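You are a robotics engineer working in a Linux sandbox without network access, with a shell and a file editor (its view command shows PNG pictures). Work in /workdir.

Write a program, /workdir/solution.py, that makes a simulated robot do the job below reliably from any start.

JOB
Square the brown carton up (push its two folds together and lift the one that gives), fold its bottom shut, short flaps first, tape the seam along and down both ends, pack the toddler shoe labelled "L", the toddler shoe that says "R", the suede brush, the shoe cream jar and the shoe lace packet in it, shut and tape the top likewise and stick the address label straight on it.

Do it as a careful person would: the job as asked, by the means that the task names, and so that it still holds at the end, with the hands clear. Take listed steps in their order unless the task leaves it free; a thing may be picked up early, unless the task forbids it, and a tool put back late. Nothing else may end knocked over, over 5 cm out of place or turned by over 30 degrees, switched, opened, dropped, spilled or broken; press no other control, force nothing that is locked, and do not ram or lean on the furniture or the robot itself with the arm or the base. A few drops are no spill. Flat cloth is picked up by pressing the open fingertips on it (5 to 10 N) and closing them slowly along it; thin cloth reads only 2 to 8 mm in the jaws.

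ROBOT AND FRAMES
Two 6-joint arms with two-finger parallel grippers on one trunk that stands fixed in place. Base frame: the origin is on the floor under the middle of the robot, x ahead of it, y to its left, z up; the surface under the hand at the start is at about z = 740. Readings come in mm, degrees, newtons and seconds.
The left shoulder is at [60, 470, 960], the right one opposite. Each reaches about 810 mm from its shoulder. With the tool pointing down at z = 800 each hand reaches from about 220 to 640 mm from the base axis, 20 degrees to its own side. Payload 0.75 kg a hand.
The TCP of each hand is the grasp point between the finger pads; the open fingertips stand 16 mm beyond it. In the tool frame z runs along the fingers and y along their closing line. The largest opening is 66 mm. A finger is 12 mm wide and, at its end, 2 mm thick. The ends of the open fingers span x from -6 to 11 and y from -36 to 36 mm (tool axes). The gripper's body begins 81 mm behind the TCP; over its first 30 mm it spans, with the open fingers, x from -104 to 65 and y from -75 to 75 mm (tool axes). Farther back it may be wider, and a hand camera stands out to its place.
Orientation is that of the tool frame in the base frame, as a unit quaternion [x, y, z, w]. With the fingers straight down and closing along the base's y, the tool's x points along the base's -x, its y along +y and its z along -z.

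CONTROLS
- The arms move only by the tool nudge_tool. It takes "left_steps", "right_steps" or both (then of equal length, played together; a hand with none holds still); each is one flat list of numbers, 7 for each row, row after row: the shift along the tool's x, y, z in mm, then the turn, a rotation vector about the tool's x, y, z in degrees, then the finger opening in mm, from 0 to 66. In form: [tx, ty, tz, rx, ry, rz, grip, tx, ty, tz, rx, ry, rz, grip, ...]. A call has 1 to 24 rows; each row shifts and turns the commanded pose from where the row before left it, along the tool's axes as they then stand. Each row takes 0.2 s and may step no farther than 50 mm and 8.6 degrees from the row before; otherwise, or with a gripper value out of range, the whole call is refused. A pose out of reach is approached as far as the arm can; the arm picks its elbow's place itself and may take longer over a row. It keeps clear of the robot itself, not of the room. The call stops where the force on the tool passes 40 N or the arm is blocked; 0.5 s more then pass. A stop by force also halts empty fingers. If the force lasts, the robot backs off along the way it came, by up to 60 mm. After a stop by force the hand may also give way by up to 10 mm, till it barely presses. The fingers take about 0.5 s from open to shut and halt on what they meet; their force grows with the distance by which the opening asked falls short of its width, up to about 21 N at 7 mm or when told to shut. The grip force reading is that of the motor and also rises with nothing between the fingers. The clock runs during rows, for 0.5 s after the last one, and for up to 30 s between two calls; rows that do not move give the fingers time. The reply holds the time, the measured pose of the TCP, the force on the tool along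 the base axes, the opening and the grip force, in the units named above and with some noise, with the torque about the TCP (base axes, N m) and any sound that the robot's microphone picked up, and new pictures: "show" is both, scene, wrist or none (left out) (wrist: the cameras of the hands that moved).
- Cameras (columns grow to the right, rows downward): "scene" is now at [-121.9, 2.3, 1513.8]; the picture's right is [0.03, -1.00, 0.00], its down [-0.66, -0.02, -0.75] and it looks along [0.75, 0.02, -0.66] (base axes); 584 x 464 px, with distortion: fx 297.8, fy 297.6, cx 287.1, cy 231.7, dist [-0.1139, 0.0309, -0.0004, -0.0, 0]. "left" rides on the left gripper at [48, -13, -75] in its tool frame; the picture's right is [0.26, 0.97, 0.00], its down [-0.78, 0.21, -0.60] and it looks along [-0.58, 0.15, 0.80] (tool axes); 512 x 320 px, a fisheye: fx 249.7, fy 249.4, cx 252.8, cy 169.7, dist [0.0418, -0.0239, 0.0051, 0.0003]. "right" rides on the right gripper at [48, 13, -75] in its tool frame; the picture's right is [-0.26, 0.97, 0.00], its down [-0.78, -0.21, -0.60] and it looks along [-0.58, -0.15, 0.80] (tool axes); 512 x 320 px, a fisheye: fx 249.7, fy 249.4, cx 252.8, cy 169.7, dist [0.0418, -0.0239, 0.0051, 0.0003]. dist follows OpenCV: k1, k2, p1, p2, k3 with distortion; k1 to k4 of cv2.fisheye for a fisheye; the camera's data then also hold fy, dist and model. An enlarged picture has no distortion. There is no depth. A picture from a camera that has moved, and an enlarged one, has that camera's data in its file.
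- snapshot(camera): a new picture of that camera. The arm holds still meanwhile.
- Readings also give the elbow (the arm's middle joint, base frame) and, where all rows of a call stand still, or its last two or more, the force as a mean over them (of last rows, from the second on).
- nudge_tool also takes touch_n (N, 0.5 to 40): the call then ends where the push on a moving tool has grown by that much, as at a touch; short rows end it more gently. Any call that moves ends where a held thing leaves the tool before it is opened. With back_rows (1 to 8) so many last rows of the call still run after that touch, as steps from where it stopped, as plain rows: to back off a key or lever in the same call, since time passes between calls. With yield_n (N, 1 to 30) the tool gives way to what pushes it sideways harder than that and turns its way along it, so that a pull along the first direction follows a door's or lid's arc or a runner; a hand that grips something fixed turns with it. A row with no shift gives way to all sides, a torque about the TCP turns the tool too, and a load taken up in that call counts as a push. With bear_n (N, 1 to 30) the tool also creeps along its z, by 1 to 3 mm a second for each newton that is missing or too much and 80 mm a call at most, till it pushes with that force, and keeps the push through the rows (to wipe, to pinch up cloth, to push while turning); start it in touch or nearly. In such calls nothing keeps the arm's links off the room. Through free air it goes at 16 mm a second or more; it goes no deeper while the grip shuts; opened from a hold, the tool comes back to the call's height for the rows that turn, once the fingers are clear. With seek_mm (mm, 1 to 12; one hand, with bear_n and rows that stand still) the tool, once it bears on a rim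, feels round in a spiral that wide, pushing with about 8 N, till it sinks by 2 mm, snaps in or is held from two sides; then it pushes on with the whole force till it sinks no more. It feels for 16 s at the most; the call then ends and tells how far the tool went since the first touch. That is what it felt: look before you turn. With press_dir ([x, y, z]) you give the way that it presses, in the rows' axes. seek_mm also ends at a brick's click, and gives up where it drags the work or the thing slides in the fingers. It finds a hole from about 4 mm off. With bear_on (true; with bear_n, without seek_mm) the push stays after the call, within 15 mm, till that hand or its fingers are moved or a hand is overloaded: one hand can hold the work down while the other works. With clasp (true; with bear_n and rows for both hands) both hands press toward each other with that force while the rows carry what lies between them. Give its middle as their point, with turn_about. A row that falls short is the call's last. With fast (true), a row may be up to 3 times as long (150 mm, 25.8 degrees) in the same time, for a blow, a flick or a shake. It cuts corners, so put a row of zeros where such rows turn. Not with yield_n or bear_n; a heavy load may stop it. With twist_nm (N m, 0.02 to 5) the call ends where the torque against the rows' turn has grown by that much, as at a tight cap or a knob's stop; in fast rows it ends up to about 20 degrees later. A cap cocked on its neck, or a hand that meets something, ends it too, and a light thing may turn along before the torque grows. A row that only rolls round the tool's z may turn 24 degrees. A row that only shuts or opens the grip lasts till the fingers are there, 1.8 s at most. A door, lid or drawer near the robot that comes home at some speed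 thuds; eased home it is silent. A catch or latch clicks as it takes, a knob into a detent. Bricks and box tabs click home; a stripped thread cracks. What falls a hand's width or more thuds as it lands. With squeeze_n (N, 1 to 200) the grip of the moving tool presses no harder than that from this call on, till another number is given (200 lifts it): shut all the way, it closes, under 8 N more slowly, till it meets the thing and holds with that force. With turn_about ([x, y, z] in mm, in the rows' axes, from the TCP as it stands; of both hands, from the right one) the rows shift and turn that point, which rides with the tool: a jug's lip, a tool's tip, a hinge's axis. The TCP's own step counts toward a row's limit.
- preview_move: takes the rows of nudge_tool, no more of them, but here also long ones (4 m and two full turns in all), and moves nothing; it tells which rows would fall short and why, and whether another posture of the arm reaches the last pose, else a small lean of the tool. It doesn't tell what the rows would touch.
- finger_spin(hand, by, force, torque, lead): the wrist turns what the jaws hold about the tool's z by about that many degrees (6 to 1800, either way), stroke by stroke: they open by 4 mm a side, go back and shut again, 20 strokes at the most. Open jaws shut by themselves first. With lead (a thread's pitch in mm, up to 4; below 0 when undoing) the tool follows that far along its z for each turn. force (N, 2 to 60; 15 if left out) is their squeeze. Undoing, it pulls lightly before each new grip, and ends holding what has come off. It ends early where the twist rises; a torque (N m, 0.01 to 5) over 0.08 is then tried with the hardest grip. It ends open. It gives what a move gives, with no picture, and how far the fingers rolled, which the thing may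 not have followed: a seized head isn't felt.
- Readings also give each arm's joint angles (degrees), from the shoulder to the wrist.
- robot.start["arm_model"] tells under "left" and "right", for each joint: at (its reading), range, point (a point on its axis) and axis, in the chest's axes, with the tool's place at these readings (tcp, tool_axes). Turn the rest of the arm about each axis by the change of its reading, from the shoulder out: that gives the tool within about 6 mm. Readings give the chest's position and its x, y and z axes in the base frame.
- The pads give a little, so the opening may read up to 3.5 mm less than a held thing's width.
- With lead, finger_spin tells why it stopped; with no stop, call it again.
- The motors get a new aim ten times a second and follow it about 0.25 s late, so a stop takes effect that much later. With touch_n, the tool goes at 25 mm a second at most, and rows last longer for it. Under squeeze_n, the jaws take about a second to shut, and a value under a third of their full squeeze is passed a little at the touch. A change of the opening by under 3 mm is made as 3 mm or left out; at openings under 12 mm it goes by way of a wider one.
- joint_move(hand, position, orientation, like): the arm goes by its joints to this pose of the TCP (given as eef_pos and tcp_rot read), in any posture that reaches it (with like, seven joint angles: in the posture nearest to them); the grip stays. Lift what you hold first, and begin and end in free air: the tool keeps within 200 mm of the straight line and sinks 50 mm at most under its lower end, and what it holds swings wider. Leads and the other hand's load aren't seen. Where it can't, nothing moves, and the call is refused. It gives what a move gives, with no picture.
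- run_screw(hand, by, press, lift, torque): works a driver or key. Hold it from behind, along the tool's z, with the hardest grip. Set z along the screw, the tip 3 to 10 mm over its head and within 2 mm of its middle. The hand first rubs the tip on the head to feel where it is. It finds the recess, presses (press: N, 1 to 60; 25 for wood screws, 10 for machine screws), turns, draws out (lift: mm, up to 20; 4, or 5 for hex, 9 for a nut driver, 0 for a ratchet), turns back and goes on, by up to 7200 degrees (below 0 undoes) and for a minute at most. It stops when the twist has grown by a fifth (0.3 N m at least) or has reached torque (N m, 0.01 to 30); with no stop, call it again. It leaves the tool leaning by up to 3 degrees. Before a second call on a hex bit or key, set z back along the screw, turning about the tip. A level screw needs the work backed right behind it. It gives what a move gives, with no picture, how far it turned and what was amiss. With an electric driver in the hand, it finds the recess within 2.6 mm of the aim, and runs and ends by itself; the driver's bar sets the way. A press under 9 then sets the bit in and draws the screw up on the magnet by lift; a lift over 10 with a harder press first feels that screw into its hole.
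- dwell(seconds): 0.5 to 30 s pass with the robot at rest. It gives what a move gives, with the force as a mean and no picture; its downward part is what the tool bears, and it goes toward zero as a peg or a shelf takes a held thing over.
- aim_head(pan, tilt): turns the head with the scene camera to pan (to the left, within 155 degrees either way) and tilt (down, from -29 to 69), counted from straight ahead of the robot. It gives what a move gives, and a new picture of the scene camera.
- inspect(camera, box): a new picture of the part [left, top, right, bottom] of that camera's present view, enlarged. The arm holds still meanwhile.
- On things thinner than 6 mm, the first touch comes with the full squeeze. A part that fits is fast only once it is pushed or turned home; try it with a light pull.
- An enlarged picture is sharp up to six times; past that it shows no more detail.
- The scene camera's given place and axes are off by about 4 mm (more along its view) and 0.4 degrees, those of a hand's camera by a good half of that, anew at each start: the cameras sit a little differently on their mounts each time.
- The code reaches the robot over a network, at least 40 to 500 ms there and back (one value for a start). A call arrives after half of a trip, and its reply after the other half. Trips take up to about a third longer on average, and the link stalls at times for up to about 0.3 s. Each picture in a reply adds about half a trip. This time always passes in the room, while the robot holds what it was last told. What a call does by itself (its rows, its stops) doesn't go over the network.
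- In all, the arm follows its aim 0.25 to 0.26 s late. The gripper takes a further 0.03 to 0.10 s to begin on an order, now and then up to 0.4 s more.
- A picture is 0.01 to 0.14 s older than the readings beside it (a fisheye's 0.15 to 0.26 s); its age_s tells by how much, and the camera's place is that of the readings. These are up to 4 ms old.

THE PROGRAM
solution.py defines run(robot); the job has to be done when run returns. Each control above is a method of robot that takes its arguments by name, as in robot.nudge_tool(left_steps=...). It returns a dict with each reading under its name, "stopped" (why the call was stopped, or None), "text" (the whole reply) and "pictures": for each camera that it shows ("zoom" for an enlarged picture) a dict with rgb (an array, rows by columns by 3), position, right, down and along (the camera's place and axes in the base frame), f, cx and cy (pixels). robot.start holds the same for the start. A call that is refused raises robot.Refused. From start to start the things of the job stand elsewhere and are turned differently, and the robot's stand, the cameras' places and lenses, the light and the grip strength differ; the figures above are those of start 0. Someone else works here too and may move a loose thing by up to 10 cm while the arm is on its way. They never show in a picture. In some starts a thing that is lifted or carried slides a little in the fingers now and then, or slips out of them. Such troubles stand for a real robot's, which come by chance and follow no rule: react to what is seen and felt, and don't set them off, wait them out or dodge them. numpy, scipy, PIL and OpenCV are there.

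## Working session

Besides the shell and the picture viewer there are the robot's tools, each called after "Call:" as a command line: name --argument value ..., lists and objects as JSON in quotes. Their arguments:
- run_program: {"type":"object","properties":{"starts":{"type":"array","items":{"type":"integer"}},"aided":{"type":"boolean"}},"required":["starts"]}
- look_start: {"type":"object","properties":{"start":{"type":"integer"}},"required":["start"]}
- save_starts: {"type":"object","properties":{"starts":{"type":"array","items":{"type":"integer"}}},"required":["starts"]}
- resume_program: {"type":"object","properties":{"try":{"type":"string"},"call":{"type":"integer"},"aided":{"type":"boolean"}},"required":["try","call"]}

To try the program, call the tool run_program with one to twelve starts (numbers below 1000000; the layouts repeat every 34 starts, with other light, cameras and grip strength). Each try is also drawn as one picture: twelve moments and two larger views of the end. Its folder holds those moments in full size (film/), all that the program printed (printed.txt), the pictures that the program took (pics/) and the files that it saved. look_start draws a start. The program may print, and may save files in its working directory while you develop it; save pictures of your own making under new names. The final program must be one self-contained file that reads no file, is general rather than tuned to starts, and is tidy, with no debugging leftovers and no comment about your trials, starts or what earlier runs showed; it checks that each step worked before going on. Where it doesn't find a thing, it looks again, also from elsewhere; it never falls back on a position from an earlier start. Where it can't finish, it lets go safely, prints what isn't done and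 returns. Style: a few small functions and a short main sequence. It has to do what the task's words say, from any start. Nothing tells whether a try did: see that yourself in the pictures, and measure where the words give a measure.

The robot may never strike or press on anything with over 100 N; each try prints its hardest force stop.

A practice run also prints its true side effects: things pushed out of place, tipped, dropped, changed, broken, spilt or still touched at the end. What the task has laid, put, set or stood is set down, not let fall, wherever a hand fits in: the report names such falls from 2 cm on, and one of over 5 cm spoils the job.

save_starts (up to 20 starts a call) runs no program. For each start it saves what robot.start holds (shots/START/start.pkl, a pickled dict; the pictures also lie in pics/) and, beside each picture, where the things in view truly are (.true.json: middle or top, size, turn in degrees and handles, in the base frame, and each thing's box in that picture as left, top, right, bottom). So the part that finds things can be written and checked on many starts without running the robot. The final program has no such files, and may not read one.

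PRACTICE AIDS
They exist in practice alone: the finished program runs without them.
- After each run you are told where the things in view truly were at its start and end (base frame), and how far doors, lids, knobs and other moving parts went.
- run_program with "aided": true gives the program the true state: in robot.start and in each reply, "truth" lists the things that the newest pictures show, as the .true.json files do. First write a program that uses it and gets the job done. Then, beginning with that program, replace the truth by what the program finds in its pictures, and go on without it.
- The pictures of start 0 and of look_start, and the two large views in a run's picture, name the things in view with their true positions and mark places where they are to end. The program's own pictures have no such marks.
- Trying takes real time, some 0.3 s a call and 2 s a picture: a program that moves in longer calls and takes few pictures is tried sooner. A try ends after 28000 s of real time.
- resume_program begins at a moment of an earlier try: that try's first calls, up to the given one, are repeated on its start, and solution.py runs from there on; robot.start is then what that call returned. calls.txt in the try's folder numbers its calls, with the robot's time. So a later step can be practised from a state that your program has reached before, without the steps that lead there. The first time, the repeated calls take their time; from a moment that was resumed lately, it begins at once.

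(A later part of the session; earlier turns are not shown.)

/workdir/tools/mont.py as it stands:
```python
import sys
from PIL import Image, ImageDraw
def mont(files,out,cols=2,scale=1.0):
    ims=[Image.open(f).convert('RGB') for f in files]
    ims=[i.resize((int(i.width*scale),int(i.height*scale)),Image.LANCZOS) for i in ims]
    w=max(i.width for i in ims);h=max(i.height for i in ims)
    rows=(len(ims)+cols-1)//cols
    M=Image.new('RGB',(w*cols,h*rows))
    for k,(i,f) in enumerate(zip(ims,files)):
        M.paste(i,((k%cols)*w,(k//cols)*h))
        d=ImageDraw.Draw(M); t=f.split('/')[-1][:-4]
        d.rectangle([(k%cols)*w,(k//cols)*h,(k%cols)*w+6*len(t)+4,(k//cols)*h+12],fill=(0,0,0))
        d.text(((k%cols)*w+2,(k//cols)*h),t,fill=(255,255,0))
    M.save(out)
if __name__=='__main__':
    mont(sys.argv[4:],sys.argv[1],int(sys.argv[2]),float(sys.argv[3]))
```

```bash
cd /workdir && ls && wc -l dev/*.py tools/*
```

```text
dev
pics
runs
shots
solution.py
start0
tools
v
  197 dev/base.py
   24 dev/c12.py
   42 dev/e1.py
   23 dev/e10.py
   22 dev/e11.py
   15 dev/e12.py
    8 dev/e13.py
   10 dev/e14.py
   22 dev/e15.py
   21 dev/e16.py
   15 dev/e2.py
   24 dev/e3.py
   16 dev/e4.py
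   26 dev/e5.py
    8 dev/e6.py
   17 dev/e7.py
   18 dev/e8.py
   10 dev/e9.py
   31 dev/j1.py
   50 dev/j2.py
   35 dev/j3.py
   21 dev/j4.py
   33 dev/j5.py
    4 dev/j6.py
    4 dev/j7.py
   39 dev/j8.py
  178 dev/kin.py
   15 dev/x1.py
   20 dev/x2.py
    4 dev/x3.py
   16 tools/b.py
   58 tools/cal1.py
   68 tools/cal2.py
   70 tools/cal3.py
   21 tools/cal4.py
   49 tools/col.py
   62 tools/dry.py
    5 tools/l.sh
   14 tools/lay.py
   16 tools/mont.py
   25 tools/t.py
    6 tools/tr.py
 1362 total
```

```bash
cd /workdir && cat dev/kin.py dev/base.py dev/c12.py
```

```text
import numpy as np
import cv2
from scipy.spatial.transform import Rotation as Rot
from scipy.optimize import least_squares

TABLE = 740.0
UP = np.array([0.0, 0.0, 1.0])
JOINT_LIMITS = np.array([[-175, 175], [-104, 70], [2, 178], [-175, 175], [-105, 126], [-175, 175]], float)


def vec(*a):
    return np.array(a, float)


def unit(v):
    v = np.asarray(v, float)
    return v / np.linalg.norm(v)


def turn(axis, degrees):
    return Rot.from_rotvec(unit(axis) * np.radians(degrees)).as_matrix()


def rotvec(m):
    return Rot.from_matrix(m).as_rotvec(degrees=True)


def from_rotvec(v):
    return Rot.from_rotvec(np.asarray(v, float), degrees=True).as_matrix()


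def axes(z, x=None, y=None):
    """Rotation matrix with the given z axis, and its x or y axis as near as may be to the one given."""
    z = unit(z)
    if x is None:
        x = np.cross(y, z)
    x = unit(np.asarray(x, float) - z * np.dot(x, z))
    return np.c_[x, np.cross(z, x), z]


def pose(p=(0, 0, 0), r=None):
    t = np.eye(4)
    t[:3, 3] = p
    if r is not None:
        t[:3, :3] = r
    return t


def inv(t):
    return pose(-t[:3, :3].T @ t[:3, 3], t[:3, :3].T)


def at(t, p):
    return np.asarray(p, float) @ t[:3, :3].T + t[:3, 3]


def shifted(t, d):
    return pose(t[:3, 3] + d, t[:3, :3])


def blend(a, b, s):
    return pose(a[:3, 3] + s * (b[:3, 3] - a[:3, 3]), a[:3, :3] @ from_rotvec(s * rotvec(a[:3, :3].T @ b[:3, :3])))


UPPER, FORE, HAND, BEND = 305.9, 300.0, 200.0, 11.31


def shoulder(side):
    return vec(60, 470 * side, 960)


def arm_frames(side, q):
    """Frames after each joint, and the TCP last. side is 1 for the left arm and -1 for the right."""
    ry, rz = (lambda a: turn((0, 1, 0), a)), (lambda a: turn((0, 0, 1), a))
    f1 = pose(shoulder(side), rz(-side * q[0]))
    f2 = f1 @ pose(r=ry(q[1]))
    f3 = f2 @ pose(ry(BEND) @ vec(0, 0, UPPER), ry(q[2]))
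    f4 = f3 @ pose(r=rz(-side * q[3]))
    f5 = f4 @ pose((0, 0, FORE), ry(q[4]))
    f6 = f5 @ pose(r=rz(-side * q[5]))
    return [f1, f2, f3, f4, f5, f6, f6 @ pose((0, 0, HAND))]


def arm_postures(side, t):
    """The joint angles (elbow up, wrist either way) that give the TCP pose t."""
    w = t[:3, 3] - HAND * t[:3, 2] - shoulder(side)
    d = np.linalg.norm(w)
    if not 100 < d < UPPER + FORE - 0.5:
        return []
    q1 = -side * np.degrees(np.arctan2(w[1], w[0]))
    lean = np.degrees(np.arctan2(np.hypot(w[0], w[1]), w[2]) - np.arccos((UPPER ** 2 + d * d - FORE ** 2) / (2 * UPPER * d)))
    q3 = BEND + np.degrees(np.arccos((d * d - UPPER ** 2 - FORE ** 2) / (2 * UPPER * FORE)))
    q2 = lean - BEND
    m = (turn(UP, -side * q1) @ turn((0, 1, 0), q2 + q3)).T @ t[:3, :3]
    out = []
    for s in (1, -1):
        q5 = s * np.degrees(np.arccos(np.clip(m[2, 2], -1, 1)))
        q4 = -side * np.degrees(np.arctan2(s * m[1, 2], s * m[0, 2]))
        q6 = -side * np.degrees(np.arctan2(s * m[2, 1], -s * m[2, 0]))
        out.append(vec(q1, q2, q3, q4, q5, q6))
    return out


def joint_room(q):
    return float(np.min(np.minimum(q - JOINT_LIMITS[:, 0], JOINT_LIMITS[:, 1] - q)))


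class View:
    """A picture with its camera's model."""

    def __init__(self, pic):
        self.rgb = np.ascontiguousarray(pic['rgb'])
        self.f = vec(pic['f'], pic.get('fy', pic['f']))
        self.c = vec(pic['cx'], pic['cy'])
        self.model = pic.get('model')
        self.dist = np.asarray(pic.get('dist', np.zeros(5)), float)
        r = Rot.from_matrix(np.c_[pic['right'], pic['down'], pic['along']]).as_matrix()
        self.pose = pose(pic['position'], r)

    def project(self, points):
        p = at(inv(self.pose), np.atleast_2d(points))
        k = self.dist
        if self.model == 'fisheye':
            r = np.hypot(p[:, 0], p[:, 1]) + 1e-9
            a = np.arctan2(r, p[:, 2])
            b = np.minimum(a, 1.5) ** 2
            xy = p[:, :2] * (a * (1 + b * (k[0] + b * (k[1] + b * (k[2] + b * k[3])))) / r)[:, None]
        else:
            x, y = (p[:, :2] / np.maximum(p[:, 2:], 1e-3)).T
            r2 = np.minimum(x * x + y * y, 4)
            g = 1 + r2 * (k[0] + r2 * (k[1] + r2 * k[4]))
            xy = np.c_[x * g + 2 * k[2] * x * y + k[3] * (r2 + 2 * x * x), y * g + k[2] * (r2 + 2 * y * y) + 2 * k[3] * x * y]
        return xy * self.f + self.c

    def rays(self, pixels):
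        d = (np.atleast_2d(np.asarray(pixels, float)) - self.c) / self.f
        k = self.dist
        if self.model == 'fisheye':
            rd = np.hypot(d[:, 0], d[:, 1]) + 1e-9
            a = rd.copy()
            for _ in range(8):
                b = a * a
                a = rd / (1 + b * (k[0] + b * (k[1] + b * (k[2] + b * k[3]))))
            v = np.c_[d * (np.sin(a) / rd)[:, None], np.cos(a)]
        else:
            xy = cv2.undistortPoints(d[:, None], np.eye(3), k)[:, 0]
            v = np.c_[xy, np.ones(len(d))]
            v /= np.linalg.norm(v, axis=1)[:, None]
        return v @ self.pose[:3, :3].T

    def on_plane(self, pixels, z):
        v = self.rays(pixels)
        o = self.pose[:3, 3]
        return o + v * ((z - o[2]) / v[:, 2])[:, None]

    def flat(self, frame, xs, ys):
        """The picture as it falls on the xy plane of frame: rows follow xs and columns ys."""
        gx, gy = np.meshgrid(xs, ys, indexing='ij')
        uv = self.project(at(frame, np.c_[gx.ravel(), gy.ravel(), np.zeros(gx.size)])).astype(np.float32)
        return cv2.remap(self.rgb, uv[:, 0].reshape(gx.shape), uv[:, 1].reshape(gx.shape), cv2.INTER_LINEAR)


def path_postures(side, poses):
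    """For each wrist posture, the joint angles along the poses and the least room to a limit on the way, best first."""
    all_qs = [arm_postures(side, t) for t in poses]
    if not all(all_qs):
        return []
    found = []
    for q in all_qs[0]:
        track = []
        for qs in all_qs:
            q = min((q + (c - q + 180) % 360 - 180 for c in qs), key=lambda c, q=q: np.abs(c - q).sum())
            track.append(q)
        track = np.array(track)
        stretch = 2 * (track[:, 2].min() - BEND - 12)
        jump = 60 - np.abs(np.diff(track, axis=0)).max() if len(track) > 1 else 60
        found.append((min(joint_room(track), stretch, jump), track))
    return sorted(found, key=lambda f: -f[0])
import json, pickle, time
np.set_printoptions(precision=1, suppress=True, linewidth=200)
SIDE = {'left': 1, 'right': -1}


def log(*a):
    with open('log.txt', 'a') as f:
        print(*a, file=f)


HOME = vec(10, 0, 105, 0, 75, 0)


class Arm:
    def __init__(self, hand, reply):
        self.hand, self.side = hand, SIDE[hand]
        self.zero, self.shift = np.zeros(6), np.zeros(3)
        self.grip = 66.0
        self.read(reply)
        self.sent = self.raw
        self.q = self.joints.copy()
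        self.aim = self.raw
        self.drag = np.zeros(6)
        self.trim = np.zeros(6)

    def read(self, r):
        self.raw = pose(r[self.hand + '_eef_pos'], Rot.from_quat(r[self.hand + '_tcp_rot']).as_matrix())
        self.joints = np.delete(r[self.hand + '_joint angles'], 2)
        self.force, self.width = np.array(r[self.hand + '_contact_force']), r[self.hand + '_gripper_width']

    def true(self, q):
        return shifted(arm_frames(self.side, q + self.zero)[-1], self.shift)

    @property
    def tcp(self):
        return self.true(self.joints) @ inv(arm_frames(self.side, self.joints)[-1]) @ self.raw

    def solve(self, t, near=None):
        near = self.q if near is None else near
        qs = [q - self.zero for q in arm_postures(self.side, shifted(t, -self.shift))]
        qs = [near + (q - near + 180) % 360 - 180 for q in qs]
        return min(qs, key=lambda q: np.abs(q - near).sum()) if qs else None

    def lead(self, t):
        q = self.solve(t)
        if q is None or joint_room(q) < 0:
            raise RuntimeError(f'{self.hand} out of reach {t[:3,3]} {q}')
        self.drag = np.clip(self.drag + (q - self.q) / 0.4, -1, 1)
        self.trim = self.trim * np.exp(-np.abs(q - self.q).max() / 15)
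        self.q, self.aim = q, t
        f = arm_frames(self.side, q)
        load = sum(m * np.hypot(*(f[i][:2, 3] - f[0][:2, 3])) for i, m in ((2, 0.0085), (4, 0.0060), (6, 0.0045)))
        band = vec(0.13, 0.55 + 0.06 * load, 0.35, 0.05, 0.2, 0.15)
        bias = vec(0, 0.9 - 0.225 * load, 0, 0, -0.17, 0)
        return arm_frames(self.side, q + bias + band * self.drag + self.trim)[-1]


class Rig:
    def __init__(self, robot, state=None):
        self.robot, self.last, self.calls = robot, robot.start, 0
        self.arm = {h: Arm(h, robot.start) for h in SIDE}
        self.mem = {}
        self.states = {}
        self.trace = []
        self.reply = robot.start
        if state:
            self.mem, self.calls = state['mem'], state['calls']
            for h in SIDE:
                self.arm[h].__dict__.update(state['arm'][h])
        self.L, self.R = self.arm['left'], self.arm['right']

    def mark(self, name):
        if 'left_eef_pos' not in self.reply:
            self.call('dwell', seconds=0.5)
        self.states[name] = pickle.dumps(dict(arm={h: a.__dict__ for h, a in self.arm.items()}, mem=self.mem, calls=self.calls))
        pickle.dump(self.states, open('states.pkl', 'wb'))
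        log('== mark', name, 'call', self.calls, 't', self.last['time_s'])

    def call(self, name, **kw):
        r = getattr(self.robot, name)(**kw)
        self.calls += 1
        if 'left_eef_pos' in r:
            self.last = r
            for a in self.arm.values():
                a.read(r)
        self.reply = r
        self.trace.append(dict(n=self.calls, name=name, arm={h: dict(a.__dict__, tcp=a.tcp) for h, a in self.arm.items()}, r={k: v for k, v in r.items() if k != 'pictures'}))
        return r

    def dump(self):
        pickle.dump(self.trace, open('trace.pkl', 'wb'))

    def say(self, hand, tag=''):
        a, r = self.arm[hand], self.last
        t = a.tcp
        extra = [l for l in r['text'].split('\n') if not l.startswith(('left', 'right', 'chest', 'head', 'time_s', 'stops so far', 'stopped in'))]
        log(f'#{self.calls} {tag} {hand[0]}', np.round(t[:3, 3]).astype(int), 'off', t[:3, 3] - a.aim[:3, 3], rotvec(t[:3, :3] @ a.aim[:3, :3].T), 'F', np.round(a.force).astype(int),
            'w', a.width, 'q', np.round(a.joints).astype(int), *extra)

    def truth(self, word):
        return [t for t in self.reply.get('truth') or self.last.get('truth', []) if word in t['name']]

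    def tell(self, *words):
        def one(t):
            n = t['name'].replace('brown carton', 'c')
            if 'now' in t:
                return ''.join(w[0] for w in n.split()[1:]).replace('bb', 'kb', 1 if 'back' in n else 0) + f"={t['now']:.0f}"
            return f"{n} {[int(x) for x in t.get('centre', t.get('top'))]} y{t['yaw']:.0f} t{t.get('tilt')}"
        log('   ', ' '.join(sorted(one(t) for w in words for t in self.truth(w))))

    def move(self, speed=150.0, spin=40.0, grip=None, rest=0, **kw):
        """Lead the hands through lists of poses."""
        paths = {h: kw.pop(h) for h in SIDE if h in kw}
        paths = {h: [p] if isinstance(p, np.ndarray) else list(p) for h, p in paths.items()}
        for h in paths:
            if grip is not None:
                self.arm[h].grip = grip.get(h, self.arm[h].grip) if isinstance(grip, dict) else grip
        steps, prev = [], {h: self.arm[h].aim for h in paths}
        for k in range(max(map(len, paths.values()))):
            goal = {h: p[min(k, len(p) - 1)] for h, p in paths.items()}
            n = max(max(np.linalg.norm(goal[h][:3, 3] - prev[h][:3, 3]) / min(speed * 0.2, 35), np.linalg.norm(rotvec(prev[h][:3, :3].T @ goal[h][:3, :3])) / min(spin * 0.2, 6.5)) for h in paths)
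            n = max(int(np.ceil(n - 1e-6)), 1)
            steps += [{h: blend(prev[h], goal[h], (i + 1) / n) for h in paths} for i in range(n)]
            prev = goal
        steps += [prev] * rest
        lines = []
        for s in steps:
            goal = {h: self.arm[h].lead(s[h]) for h in paths}
            gaps = [inv(self.arm[h].sent) @ goal[h] for h in paths]
            n = 1 + int(max(max(np.linalg.norm(d[:3, 3]) / 48, np.linalg.norm(rotvec(d[:3, :3])) / 8.4) for d in gaps))
            for i in range(n, 0, -1):
                line = {}
                for h in paths:
                    a = self.arm[h]
                    c = blend(a.sent, goal[h], 1 / i)
                    d, a.sent = inv(a.sent) @ c, c
                    line[h] = [round(float(x), 4) for x in (*d[:3, 3], *rotvec(d[:3, :3]), a.grip)]
                lines.append(line)
        for k in range(0, len(lines), 24):
            rows = {h + '_steps': [x for line in lines[k:k + 24] for x in line[h]] for h in paths}
            r = self.call('nudge_tool', **rows, **kw)
            if r['stopped']:
                for h in paths:
                    self.say(h, 'STOP ' + r['stopped'][:90])
                    a = self.arm[h]
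                    a.sent, a.aim, a.q = a.raw, a.tcp, a.joints.copy()
                return r['stopped']

    def settle(self, *hands, tries=2, tol=1.5):
        for _ in range(tries):
            off = [h for h in hands if np.linalg.norm(self.arm[h].tcp[:3, 3] - self.arm[h].aim[:3, 3]) > tol]
            if not off:
                return
            for h in off:
                a = self.arm[h]
                a.trim = a.trim + 0.9 * (a.q - a.solve(a.tcp))
            self.move(**{h: self.arm[h].aim for h in off}, rest=1)

    def swing(self, hand, t, near=None):
        a = self.arm[hand]
        if near is not None:
            a.q = a.solve(t, np.asarray(near, float))
        a.trim = np.zeros(6)
        a.sent = a.lead(t)
        self.call('joint_move', hand=hand, position=a.sent[:3, 3].tolist(), orientation=Rot.from_matrix(a.sent[:3, :3]).as_quat().tolist(), like=[float(x) for x in np.insert(a.q, 2, 0)])

    def jaws(self, hand, width, rest=1, **kw):
        self.move(**{hand: self.arm[hand].aim}, grip=width, rest=rest, **kw)

    def snap(self, cam):
        return View(self.call('snapshot', camera=cam)['pictures'][cam])

    def head(self, pan, tilt):
        self.scene = View(self.call('aim_head', pan=pan, tilt=tilt)['pictures']['scene'])
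        self.mem['scene'] = {k: v for k, v in self.reply['pictures']['scene'].items() if k != 'rgb'}
        return self.scene

    def zoom(self, point, half, cam='scene', view=None):
        v = view or View(dict(self.mem['scene'], rgb=np.zeros((464, 584, 3), np.uint8)))
        u = v.project(point)[0]
        s = half * v.f[0] / np.linalg.norm(point - v.pose[:3, 3])
        h, w = v.rgb.shape[:2]
        s = min(s, h / 2 - 1)
        u = np.clip(u, [s * w / h, s], [w - s * w / h, h - s])
        return View(self.call('inspect', camera=cam, box=[int(u[0] - s * w / h), int(u[1] - s), int(u[0] + s * w / h), int(u[1] + s)])['pictures']['zoom'])


DOWN = axes(-UP, x=(-1, 0, 0))


def run(robot):
    g = Rig(robot, pickle.loads(STATE) if STATE else None)
    try:
        main(g)
    finally:
        g.mark('end')
        g.dump()
def begin(g):
    g.R.zero, g.R.shift = vec(.8,.3,-.1,-2.3,-1,1), vec(-3.3,1,.6)
    g.L.zero, g.L.shift = vec(-.5,.2,-.5,2.2,3,-1.4), vec(7.3,3.6,-.2)
    g.head(0,52)
def tool(tip,z,y=None,x=None):
    r=axes(z,x=x,y=y)
    return pose(np.asarray(tip,float)-16*r[:,2],r)
def lean(az,el):
    """direction pointing to azimuth az, el degrees below the level"""
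    a,e=np.radians([az,el]); return vec(np.cos(a)*np.cos(e),np.sin(a)*np.cos(e),-np.sin(e))
def clasp_hand(s,psi,gap,point=(0,0,0),lean=35,flip=1):
    u=vec(np.sin(np.radians(psi)),0,np.cos(np.radians(psi))); l=np.radians(lean)
    return tool(vec(*point)+vec(0,s*(120+gap),0),-np.sin(l)*u-s*np.cos(l)*vec(0,1,0),x=-u*flip)
def go(g,hand,path,**kw):
    """joint move to the start of a path, in the posture that suits the whole path"""
    a=g.arm[hand]; p=path_postures(a.side,path)
    if not p: raise RuntimeError(f'{hand} no path {[(t[:3,3].round().tolist()) for t in path if not arm_postures(a.side,t)]}')
    p.sort(key=lambda f: np.abs(f[1][0]-a.q).max()+np.abs(f[1][:,3]).mean()+30*max(0,12-f[0]))
    log('   room',hand,[int(x[0]) for x in p],'from',a.q.round(),'to',p[0][1][0].round(),'end',p[0][1][-1].round())
    g.swing(hand,path[0],near=p[0][1][0])
def walls(g): log('    ',[(x['name'][13:18],[int(c) for c in x['centre']],x.get('now')) for x in g.truth('wall')])

def note(g,*a):
    if isinstance(getattr(type(g.robot),'world',None),dict): g.robot.world['carton']=a
```

```bash
cd /workdir && for f in j1 j2 j3 j4 j5 j6 j7 j8; do echo "#### $f"; cat dev/$f.py; done; cat tools/b.py tools/l.sh
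```

```text
#### j1
def point(tip, az, el, roll=0):
    r = turn(UP, az) @ turn((0, 1, 0), el - 90) @ DOWN @ turn(UP, roll)
    return pose(np.asarray(tip, float) - 16 * r[:, 2], r)

def flat_frame(x, y, yaw):
    return pose((x, y, TABLE), turn(UP, yaw))

def back(t, d):
    return t @ pose((0, 0, -d))

def square(g, F):
    stop = F @ point((-15, 122, -2), -90, 62, -90)
    def fold(a, gap=0):
        c, s = np.cos(np.radians(a)), np.sin(np.radians(a))
        return F @ point((-15, -116 - 170 * c - gap, max(172 * s - 4, 7)), 90 - 40 * s, 68 - 20 * s, 90 - 40 * s)
    arc = [fold(a) for a in range(4, 81, 4)]
    go(g, 'left', [shifted(stop, UP * 200), stop])
    go(g, 'right', [shifted(fold(0, 14), UP * 200), fold(0, 14)] + arc)
    out = at(F, (0, 8, 0)) - F[:3, 3]
    g.move(left=shifted(stop, out + UP * 25), right=shifted(fold(0, 16), UP * 20), grip=0); g.settle('left', 'right')
    g.move(left=shifted(stop, out), right=fold(0, 16), speed=30, rest=1); g.settle('right'); g.say('left')
    g.move(left=stop, right=fold(0, -2), speed=20, rest=1); g.say('left'); g.say('right'); g.tell('wall')
    for k in range(4):
        g.move(right=arc[k+1], speed=40, rest=1); g.say('left'); g.say('right'); walls(g)
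    g.move(right=arc[5:], speed=70, rest=1); g.say('left'); g.say('right'); g.tell('carton')
    top = lambda y, z: F @ point((0, y, z), -60, 62)
    g.move(left=[shifted(stop, 4 * out + UP * 40), shifted(stop, 9 * out + UP * 150), F @ point((0, 150, 240), -75, 62, -45), top(-20, 220)], grip=0); g.settle('left'); g.tell('carton')
    g.move(left=top(-20, 163), speed=30, rest=1); g.say('left'); g.tell('carton')
    g.move(left=top(22, 165), right=[fold(85), fold(88)], speed=40, rest=1); g.say('left'); g.tell('carton')
    return F @ pose((0, 0, 88.5), axes((-1, 0, 0), x=UP))

#### j2
def flap_tip(C, wall, a, r, along=0, off=6):
    """wall: azimuth of the wall's outward normal in C"""
    d, h = (120, 47) if wall % 180 else (85, 50.5)
    s, c = np.sin(np.radians(a)), np.cos(np.radians(a))
    return C @ pose(r=turn(UP, wall)) @ pose((d - r * s + off * c, along, h + r * c + off * s))

def lock(g, C, F):
    def P(a):
        return pose(flap_tip(C, 270, a, np.interp(a, [30, 95], [66, 56]), 5)[:3, 3], F[:3, :3]) @ point((0, 0, 0), np.interp(a, [0, 95], [70, 50]), 24)
    arc = [P(a) for a in range(-15, 96, 11)]
    away = C[:3, 1] * -50
    g.move(right=shifted(g.R.aim, away), left=shifted(g.L.aim, -UP * 7 - C[:3, 1] * 4), rest=1); g.say('left'); go(g, 'right', [shifted(arc[0], away + UP * 30)] + arc)
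    g.move(right=arc[0]); g.settle('right'); g.say('right')
    g.move(right=arc, speed=40, rest=2, show='both'); g.say('right'); g.tell('carton')
    g.move(right=[P(60), P(10), shifted(P(0), away * 2 + UP * 100)], rest=2); g.tell('carton')

def standing(x, y, yaw, lift=0):
    return pose((x, y, TABLE + 137 + lift), turn(UP, yaw))

PINCH = pose((86.75, -20, 95), turn((1, 0, 0), -25)) @ pose((0, 0, 16), axes(-UP, x=(0, 1, 0)))

def stand_up(g, C, S):
    def K(s, lift):
        k = pose(C[:3, 3] + (S[:3, 3] - C[:3, 3]) * s, blend(C, S, s)[:3, :3])
        low = min(at(k, (x, 0, z))[2] for x in (-88.5, 88.5) for z in (-137, 0))
        return shifted(k, UP * (TABLE + lift - low))
    way = [K(s, min(200 * s, 20)) @ PINCH for s in np.linspace(0.1, 1, 10)]
    T = C @ PINCH
    g.move(left=[shifted(g.L.aim, UP * 60), shifted(g.L.aim, UP * 80 + C[:3, 1] * 120 + C[:3, 2] * 80)], grip=0)
    go(g, 'left', [shifted(back(T, 70), C[:3, 1] * 60 + UP * 50), back(T, 70), T] + way)
    g.move(left=back(T, 65), grip=40, rest=1); g.settle('left'); walls(g)
    g.move(left=T, rest=1); g.settle('left'); g.say('left')
    g.jaws('left', 0, rest=2); g.say('left'); g.tell('carton')
    g.mark('pinch')
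    g.move(left=way, speed=100, rest=1); g.say('left'); g.tell('carton'); walls(g)
    g.move(left=shifted(S, -8 * UP) @ PINCH, speed=40, rest=2); g.say('left'); g.tell('carton'); walls(g)

def carry(g, A, B):
    g.move(left=[shifted(blend(A, B, s), UP * 20) @ PINCH for s in np.linspace(0, 1, 7)], speed=100, rest=1)
    g.move(left=shifted(B, -8 * UP) @ PINCH, speed=40, rest=2); g.say('left'); g.tell('carton'); walls(g)

def fold_short(g, C, wall, hand='right', last=135):
    def P(a):
        return pose(flap_tip(C, wall, a, np.interp(a, [40, 135], [64, 44]), 0, 7)[:3, 3], C[:3, :3]) @ point((0, 0, 0), wall + 180, np.interp(a, [0, 135], [48, 63]))
    arc = [P(a) for a in np.linspace(-15, last, 13)]
    go(g, hand, [back(arc[0], 80)] + arc)
    g.move(**{hand: arc[0]}, grip=0); g.settle(hand)
    g.move(**{hand: arc}, speed=45, rest=2, show='both'); g.say(hand); g.tell('carton')
    g.move(**{hand: [P(100), back(P(100), 140)]}, rest=2, show='both'); g.tell('carton')

#### j3
def flaps(g,tag=''):
    def one(t):
        n=t['name'][13:].replace(' flap','').replace('back','K').replace('front','F').replace('left','L').replace('right','R').replace(' bottom','b').replace(' top','t').replace(' wall','w')
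        return f"{n}={t['now']:.0f}" if 'now' in t else f"{n}{[int(x) for x in t.get('centre',t.get('top'))]} y{t['yaw']:.0f} t{t.get('tilt')}"
    log('    ',tag,g.last['time_s'],' '.join(sorted(one(t) for t in g.truth('carton') if not (abs(t.get('now',9))<1 and 'top' in t['name']))))

def true_lying(g, guess):
    t = [t for t in g.truth('carton') if t['name'] == 'brown carton']
    return flat_frame(*t[0]['centre'][:2], t[0]['yaw'] + 90) if t else guess

def true_standing(g, guess):
    g.call('aim_head', pan=0, tilt=52); flaps(g)
    t = g.truth('carton inside')
    if not t: return guess
    yaw = np.degrees(np.arctan2(guess[1, 0], guess[0, 0]))
    return pose((*t[0]['top'][:2], guess[2, 3]), turn(UP, yaw + (t[0]['yaw'] + 90 - yaw + 90) % 180 - 90))

def lying(F):
    return F @ pose((0, 0, 88.5), axes((-1, 0, 0), x=UP))

def fold_lying(g, F, hand):
    s, C = SIDE[hand], lying(F)
    def P(a):
        return pose(flap_tip(C, 90 * s, a, np.interp(a, [30, 105], [66, 56]), 0)[:3, 3], F[:3, :3]) @ point((0, 0, 0), -s * np.interp(a, [0, 105], [70, 42]), 24)
    arc = [P(a) for a in range(-15, 106, 10)]
    away = C[:3, 1] * 50 * s
    go(g, hand, [shifted(arc[0], away + UP * 30)] + arc)
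    g.move(**{hand: arc[0]}, grip=0); g.settle(hand)
    g.move(**{hand: arc}, speed=40, rest=1, show='scene'); g.say(hand); flaps(g)
    g.settle(hand, tries=1); g.snap('scene'); g.say(hand); flaps(g)
    g.move(**{hand: [P(60), P(10), shifted(P(0), away * 2 + UP * 140)]}, rest=1, show='scene'); flaps(g)

def press_top(F, hand, y, z):
    return F @ point((0, y, z), -60 * SIDE[hand], 62, -90)

#### j4
def stand(g, C, S):
    def K(s, lift):
        k = pose(C[:3, 3] + (S[:3, 3] - C[:3, 3]) * s, blend(C, S, s)[:3, :3])
        low = min(at(k, (x, y, z))[2] for x in (-88.5, 88.5) for z in (-137, 0) for y in (-123, 123))
        return shifted(k, UP * (TABLE + lift - low))
    A = standing(S[0, 3], S[1, 3] + 30, 15)
    S, W = A, S
    way = [K(s, min(200 * s, 20)) @ PINCH for s in np.linspace(0.1, 1, 10)] + [shifted(blend(A, W, s), UP * 20) @ PINCH for s in np.linspace(0.2, 1, 5)]
    T = C @ PINCH
    go(g, 'left', [shifted(back(T, 70), C[:3, 1] * 70 + UP * 110), back(T, 70), T] + way)
    g.move(left=back(T, 65), grip=40, rest=1); g.settle('left')
    g.move(left=T, rest=1); g.settle('left'); g.say('left')
    g.jaws('left', 0, rest=2); g.say('left'); flaps(g)
    g.move(left=way, speed=100, rest=1); g.settle('left'); g.say('left'); flaps(g)
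    g.move(left=shifted(W, -4 * UP) @ PINCH, speed=40, rest=2); g.say('left'); flaps(g)
    g.jaws('left', 30, rest=2)
    g.move(left=back(g.L.aim, 80)); flaps(g)

def sink(C, wall, a):
    return pose(flap_tip(C, wall, a, np.interp(a, [60, 140], [62, 50]), 20 if wall == 270 else -20, 5)[:3, 3], C[:3, :3]) @ point((0, 0, 0), 0, 72)

#### j5
def wedge(W, s, h, lean=0, t=-15):
    return W @ pose((t, s, 47 + h), turn((1, 0, 0), -lean)) @ point((0, 0, 0), 180, 75)

def longs(g, W):
    def R(a):
        return pose(flap_tip(W, 180, a, np.interp(a, [0, 55, 90], [62, 55, 50]), np.interp(a, [55, 90], [25, 45]), 5)[:3, 3], W[:3, :3]) @ point((0, 0, 0), 28, np.interp(a, [55, 90], [20, 42]))
    def L(a):
        tip = pose(flap_tip(W, 0, a, np.interp(a, [0, 90], [60, 52]), np.interp(a, [30, 80], [10, 40]), 3)[:3, 3], W[:3, :3])
        return tip @ pose(r=turn((0, 1, 0), np.interp(a, [0, 40, 65, 95], [10, 20, 15, 0]))) @ point((-35, 0, 0), -90, np.interp(a, [30, 90], [64, 50]), 180)
    r, l = [R(a) for a in range(-15, 100, 8)], [L(a) for a in range(-12, 100, 8)]
    way = [wedge(W, 90, 150, 30), wedge(W, 10, 60, 14), wedge(W, 0, 15)]
    go(g, 'right', [shifted(back(r[0], 110), UP * 30)] + r)
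    go(g, 'left', way + [wedge(W, 0, -35)])
    g.move(left=way, grip=66); g.settle('left')
    for h in (0, -18, -34):
        g.move(left=wedge(W, 0, h), speed=30, rest=1, show='scene'); g.say('left'); flaps(g, h)
    g.mark('wedged')
    g.zoom(W[:3, 3] + UP * 50, 130)
    g.move(right=r[0], grip=0); g.settle('right')
    for k in (5, 10):
        g.move(right=r[k - 4:k], speed=45, rest=1, show='scene'); g.say('left'); g.say('right'); flaps(g)
    g.jaws('left', 20, rest=2, show='scene'); flaps(g)
    g.move(left=way[::-1], show='scene'); flaps(g)
    g.move(right=r[10:] + [shifted(R(90), -UP * 20)], speed=45, rest=1, show='scene'); g.say('right'); flaps(g)
    g.mark('one')
    W = true_standing(g, W); note(g, W)
    l = [L(a) for a in range(-12, 100, 8)]
    go(g, 'left', [back(l[0], 60)] + l)
    g.move(left=l[0], grip=66); g.settle('left')
    for k in (5, 10):
        g.move(left=l[k - 4:k + 1], speed=45, rest=1, show='scene'); g.say('left'); flaps(g)
    g.move(left=l[11:] + [shifted(W @ point((0, 40, 54), -90, 50, 180), -UP * 20)], speed=40, rest=1, show='scene'); g.say('left'); flaps(g)
    g.move(right=back(shifted(g.R.aim, UP * 40), 60), rest=1, show='scene'); g.say('left'); flaps(g)
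#### j6
def edge_fold(W, a, press):
    tip = flap_tip(W, 180, a, 86.4, 82, 2)[:3, 3] + UP * (8 - press)
    return pose(tip, W[:3, :3]) @ point((0, 0, 0), 25, np.interp(a, [15, 55, 95], [10, 24, 40])) @ pose((0, 0, 20))

#### j7
def left_fold(W, a, press, over=20):
    tip = flap_tip(W, 0, a, 86.4, 45, 2)[:3, 3] + UP * (8 - press)
    return pose(tip, W[:3, :3]) @ point((0, 0, 0), 190, np.interp(a, [15, 90], [10, 22]), 180) @ pose((0, 0, over))

#### j8
RHO = 52
def on_gun(rho=RHO):
    return pose((0, 0, 0)) @ point((-45 + 12 * np.cos(np.radians(rho)), -15, -1 - 12 * np.sin(np.radians(rho))), 0, rho, 180)

def gun_at(W, s, h, phi, t=0):
    c, n = np.cos(np.radians(phi)), np.sin(np.radians(phi))
    x, y = vec(0, -n, -c), vec(0, -c, n)
    return W @ pose((t, s, 54 + h), np.c_[x, y, np.cross(x, y)]) @ pose((-142, 51.5, 1))

def gunrel(g, tag=''):
    for t in g.truth('tape'):
        if 'gun' in t['name']:
            I = inv(g.R.tcp @ inv(on_gun()))
            c, h = at(I, t['centre']), at(I, t['handles'][0])
            log('    gun', tag, t['centre'], t['yaw'], t['tilt'], 'dev', c, h - (-94, -17, 0), 'nose', c + 1.5 * (c - h + (-94, -17, 0)))
        else: log('    ', t)

def take_gun(g, G, W):
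    def tilted(a, yaw):
        k = pose(r=turn(UP, yaw)) @ pose(r=G[:3, :3]) @ pose(r=turn((0, 1, 0), a))
        k = shifted(k, at(G, (-45, -15, 0)) - at(k, (-45, -15, 0)))
        return shifted(k, UP * (TABLE - at(k, (150, 0, -29))[2]))
    T = G @ on_gun()
    up = [tilted(a, 0) @ on_gun() for a in np.linspace(0, 62, 9)]
    end = gun_at(W, -190, 40, 12) @ on_gun()
    mid = shifted(tilted(75, -70) @ on_gun(), vec(0, 0, 30))
    way = [shifted(up[-1], UP * 20), mid, end]
    go(g, 'right', [shifted(T, UP * 90), T] + up + [blend(a, b, s) for a, b in zip(way, way[1:]) for s in (0, .25, .5, .75)])
    g.move(right=shifted(T, UP * 35), grip=45); g.settle('right')
    g.move(right=T, speed=60, rest=1); g.settle('right'); g.say('right')
    g.jaws('right', 0, rest=2, show='scene'); g.say('right'); gunrel(g)
    g.move(right=up, speed=80, spin=25, rest=1, show='scene'); g.say('right'); gunrel(g)
    g.move(right=way, speed=100, spin=30, rest=1, show='scene'); g.settle('right'); g.say('right'); gunrel(g)

def main(g):
    W = true_standing(g, standing(381, -6, 56)); note(g, W)
    g.move(right=shifted(g.R.aim, vec(-20, -120, 20)))
    take_gun(g, pose((455, -298, 769), turn(UP, 5)), W)
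    g.zoom(g.R.tcp[:3, 3] - UP * 80, 200)
"""b.py exp.py [run mark]: build solution.py from the dev parts"""
import sys,pickle,glob,os,io
parts=['dev/kin.py','dev/base.py']+[p for p in sys.argv[1].split(',')]
src='\n'.join(open('/workdir/'+p).read() for p in parts)
st=None
if len(sys.argv)>2:
    d=glob.glob('/workdir/runs/%03d_*'%int(sys.argv[2]))[0]
    S=pickle.load(open(d+'/states.pkl','rb')); st=S[sys.argv[3]]
    class U(pickle.Unpickler):
        def find_class(s,m,n):
            try: return super().find_class(m,n)
            except Exception: return type(n,(),{})
    n=U(io.BytesIO(st)).load()['calls']; print(os.path.basename(d),'call',n)
open('/workdir/solution.py','w').write(src+'\nSTATE = %r\n'%st)
compile(src,'s','exec')
os.system('python3 /workdir/tools/dry.py '+(f'{sys.argv[2]} {n}' if st else ''))
#!/bin/bash
# l.sh [cols scale pattern]: log and montage of the last run
cd /workdir; d=$(ls -d runs/* | sort -t/ -k2 -n | tail -1); echo $d; date +%T; cut -c1-260 $d/log.txt 2>/dev/null
rm -f v/a.png
if [ -n "$1" ]; then python3 tools/mont.py v/a.png $1 $2 $(ls $d/pics/*${3}.png | grep -v /000_) 2>/dev/null; fi
```

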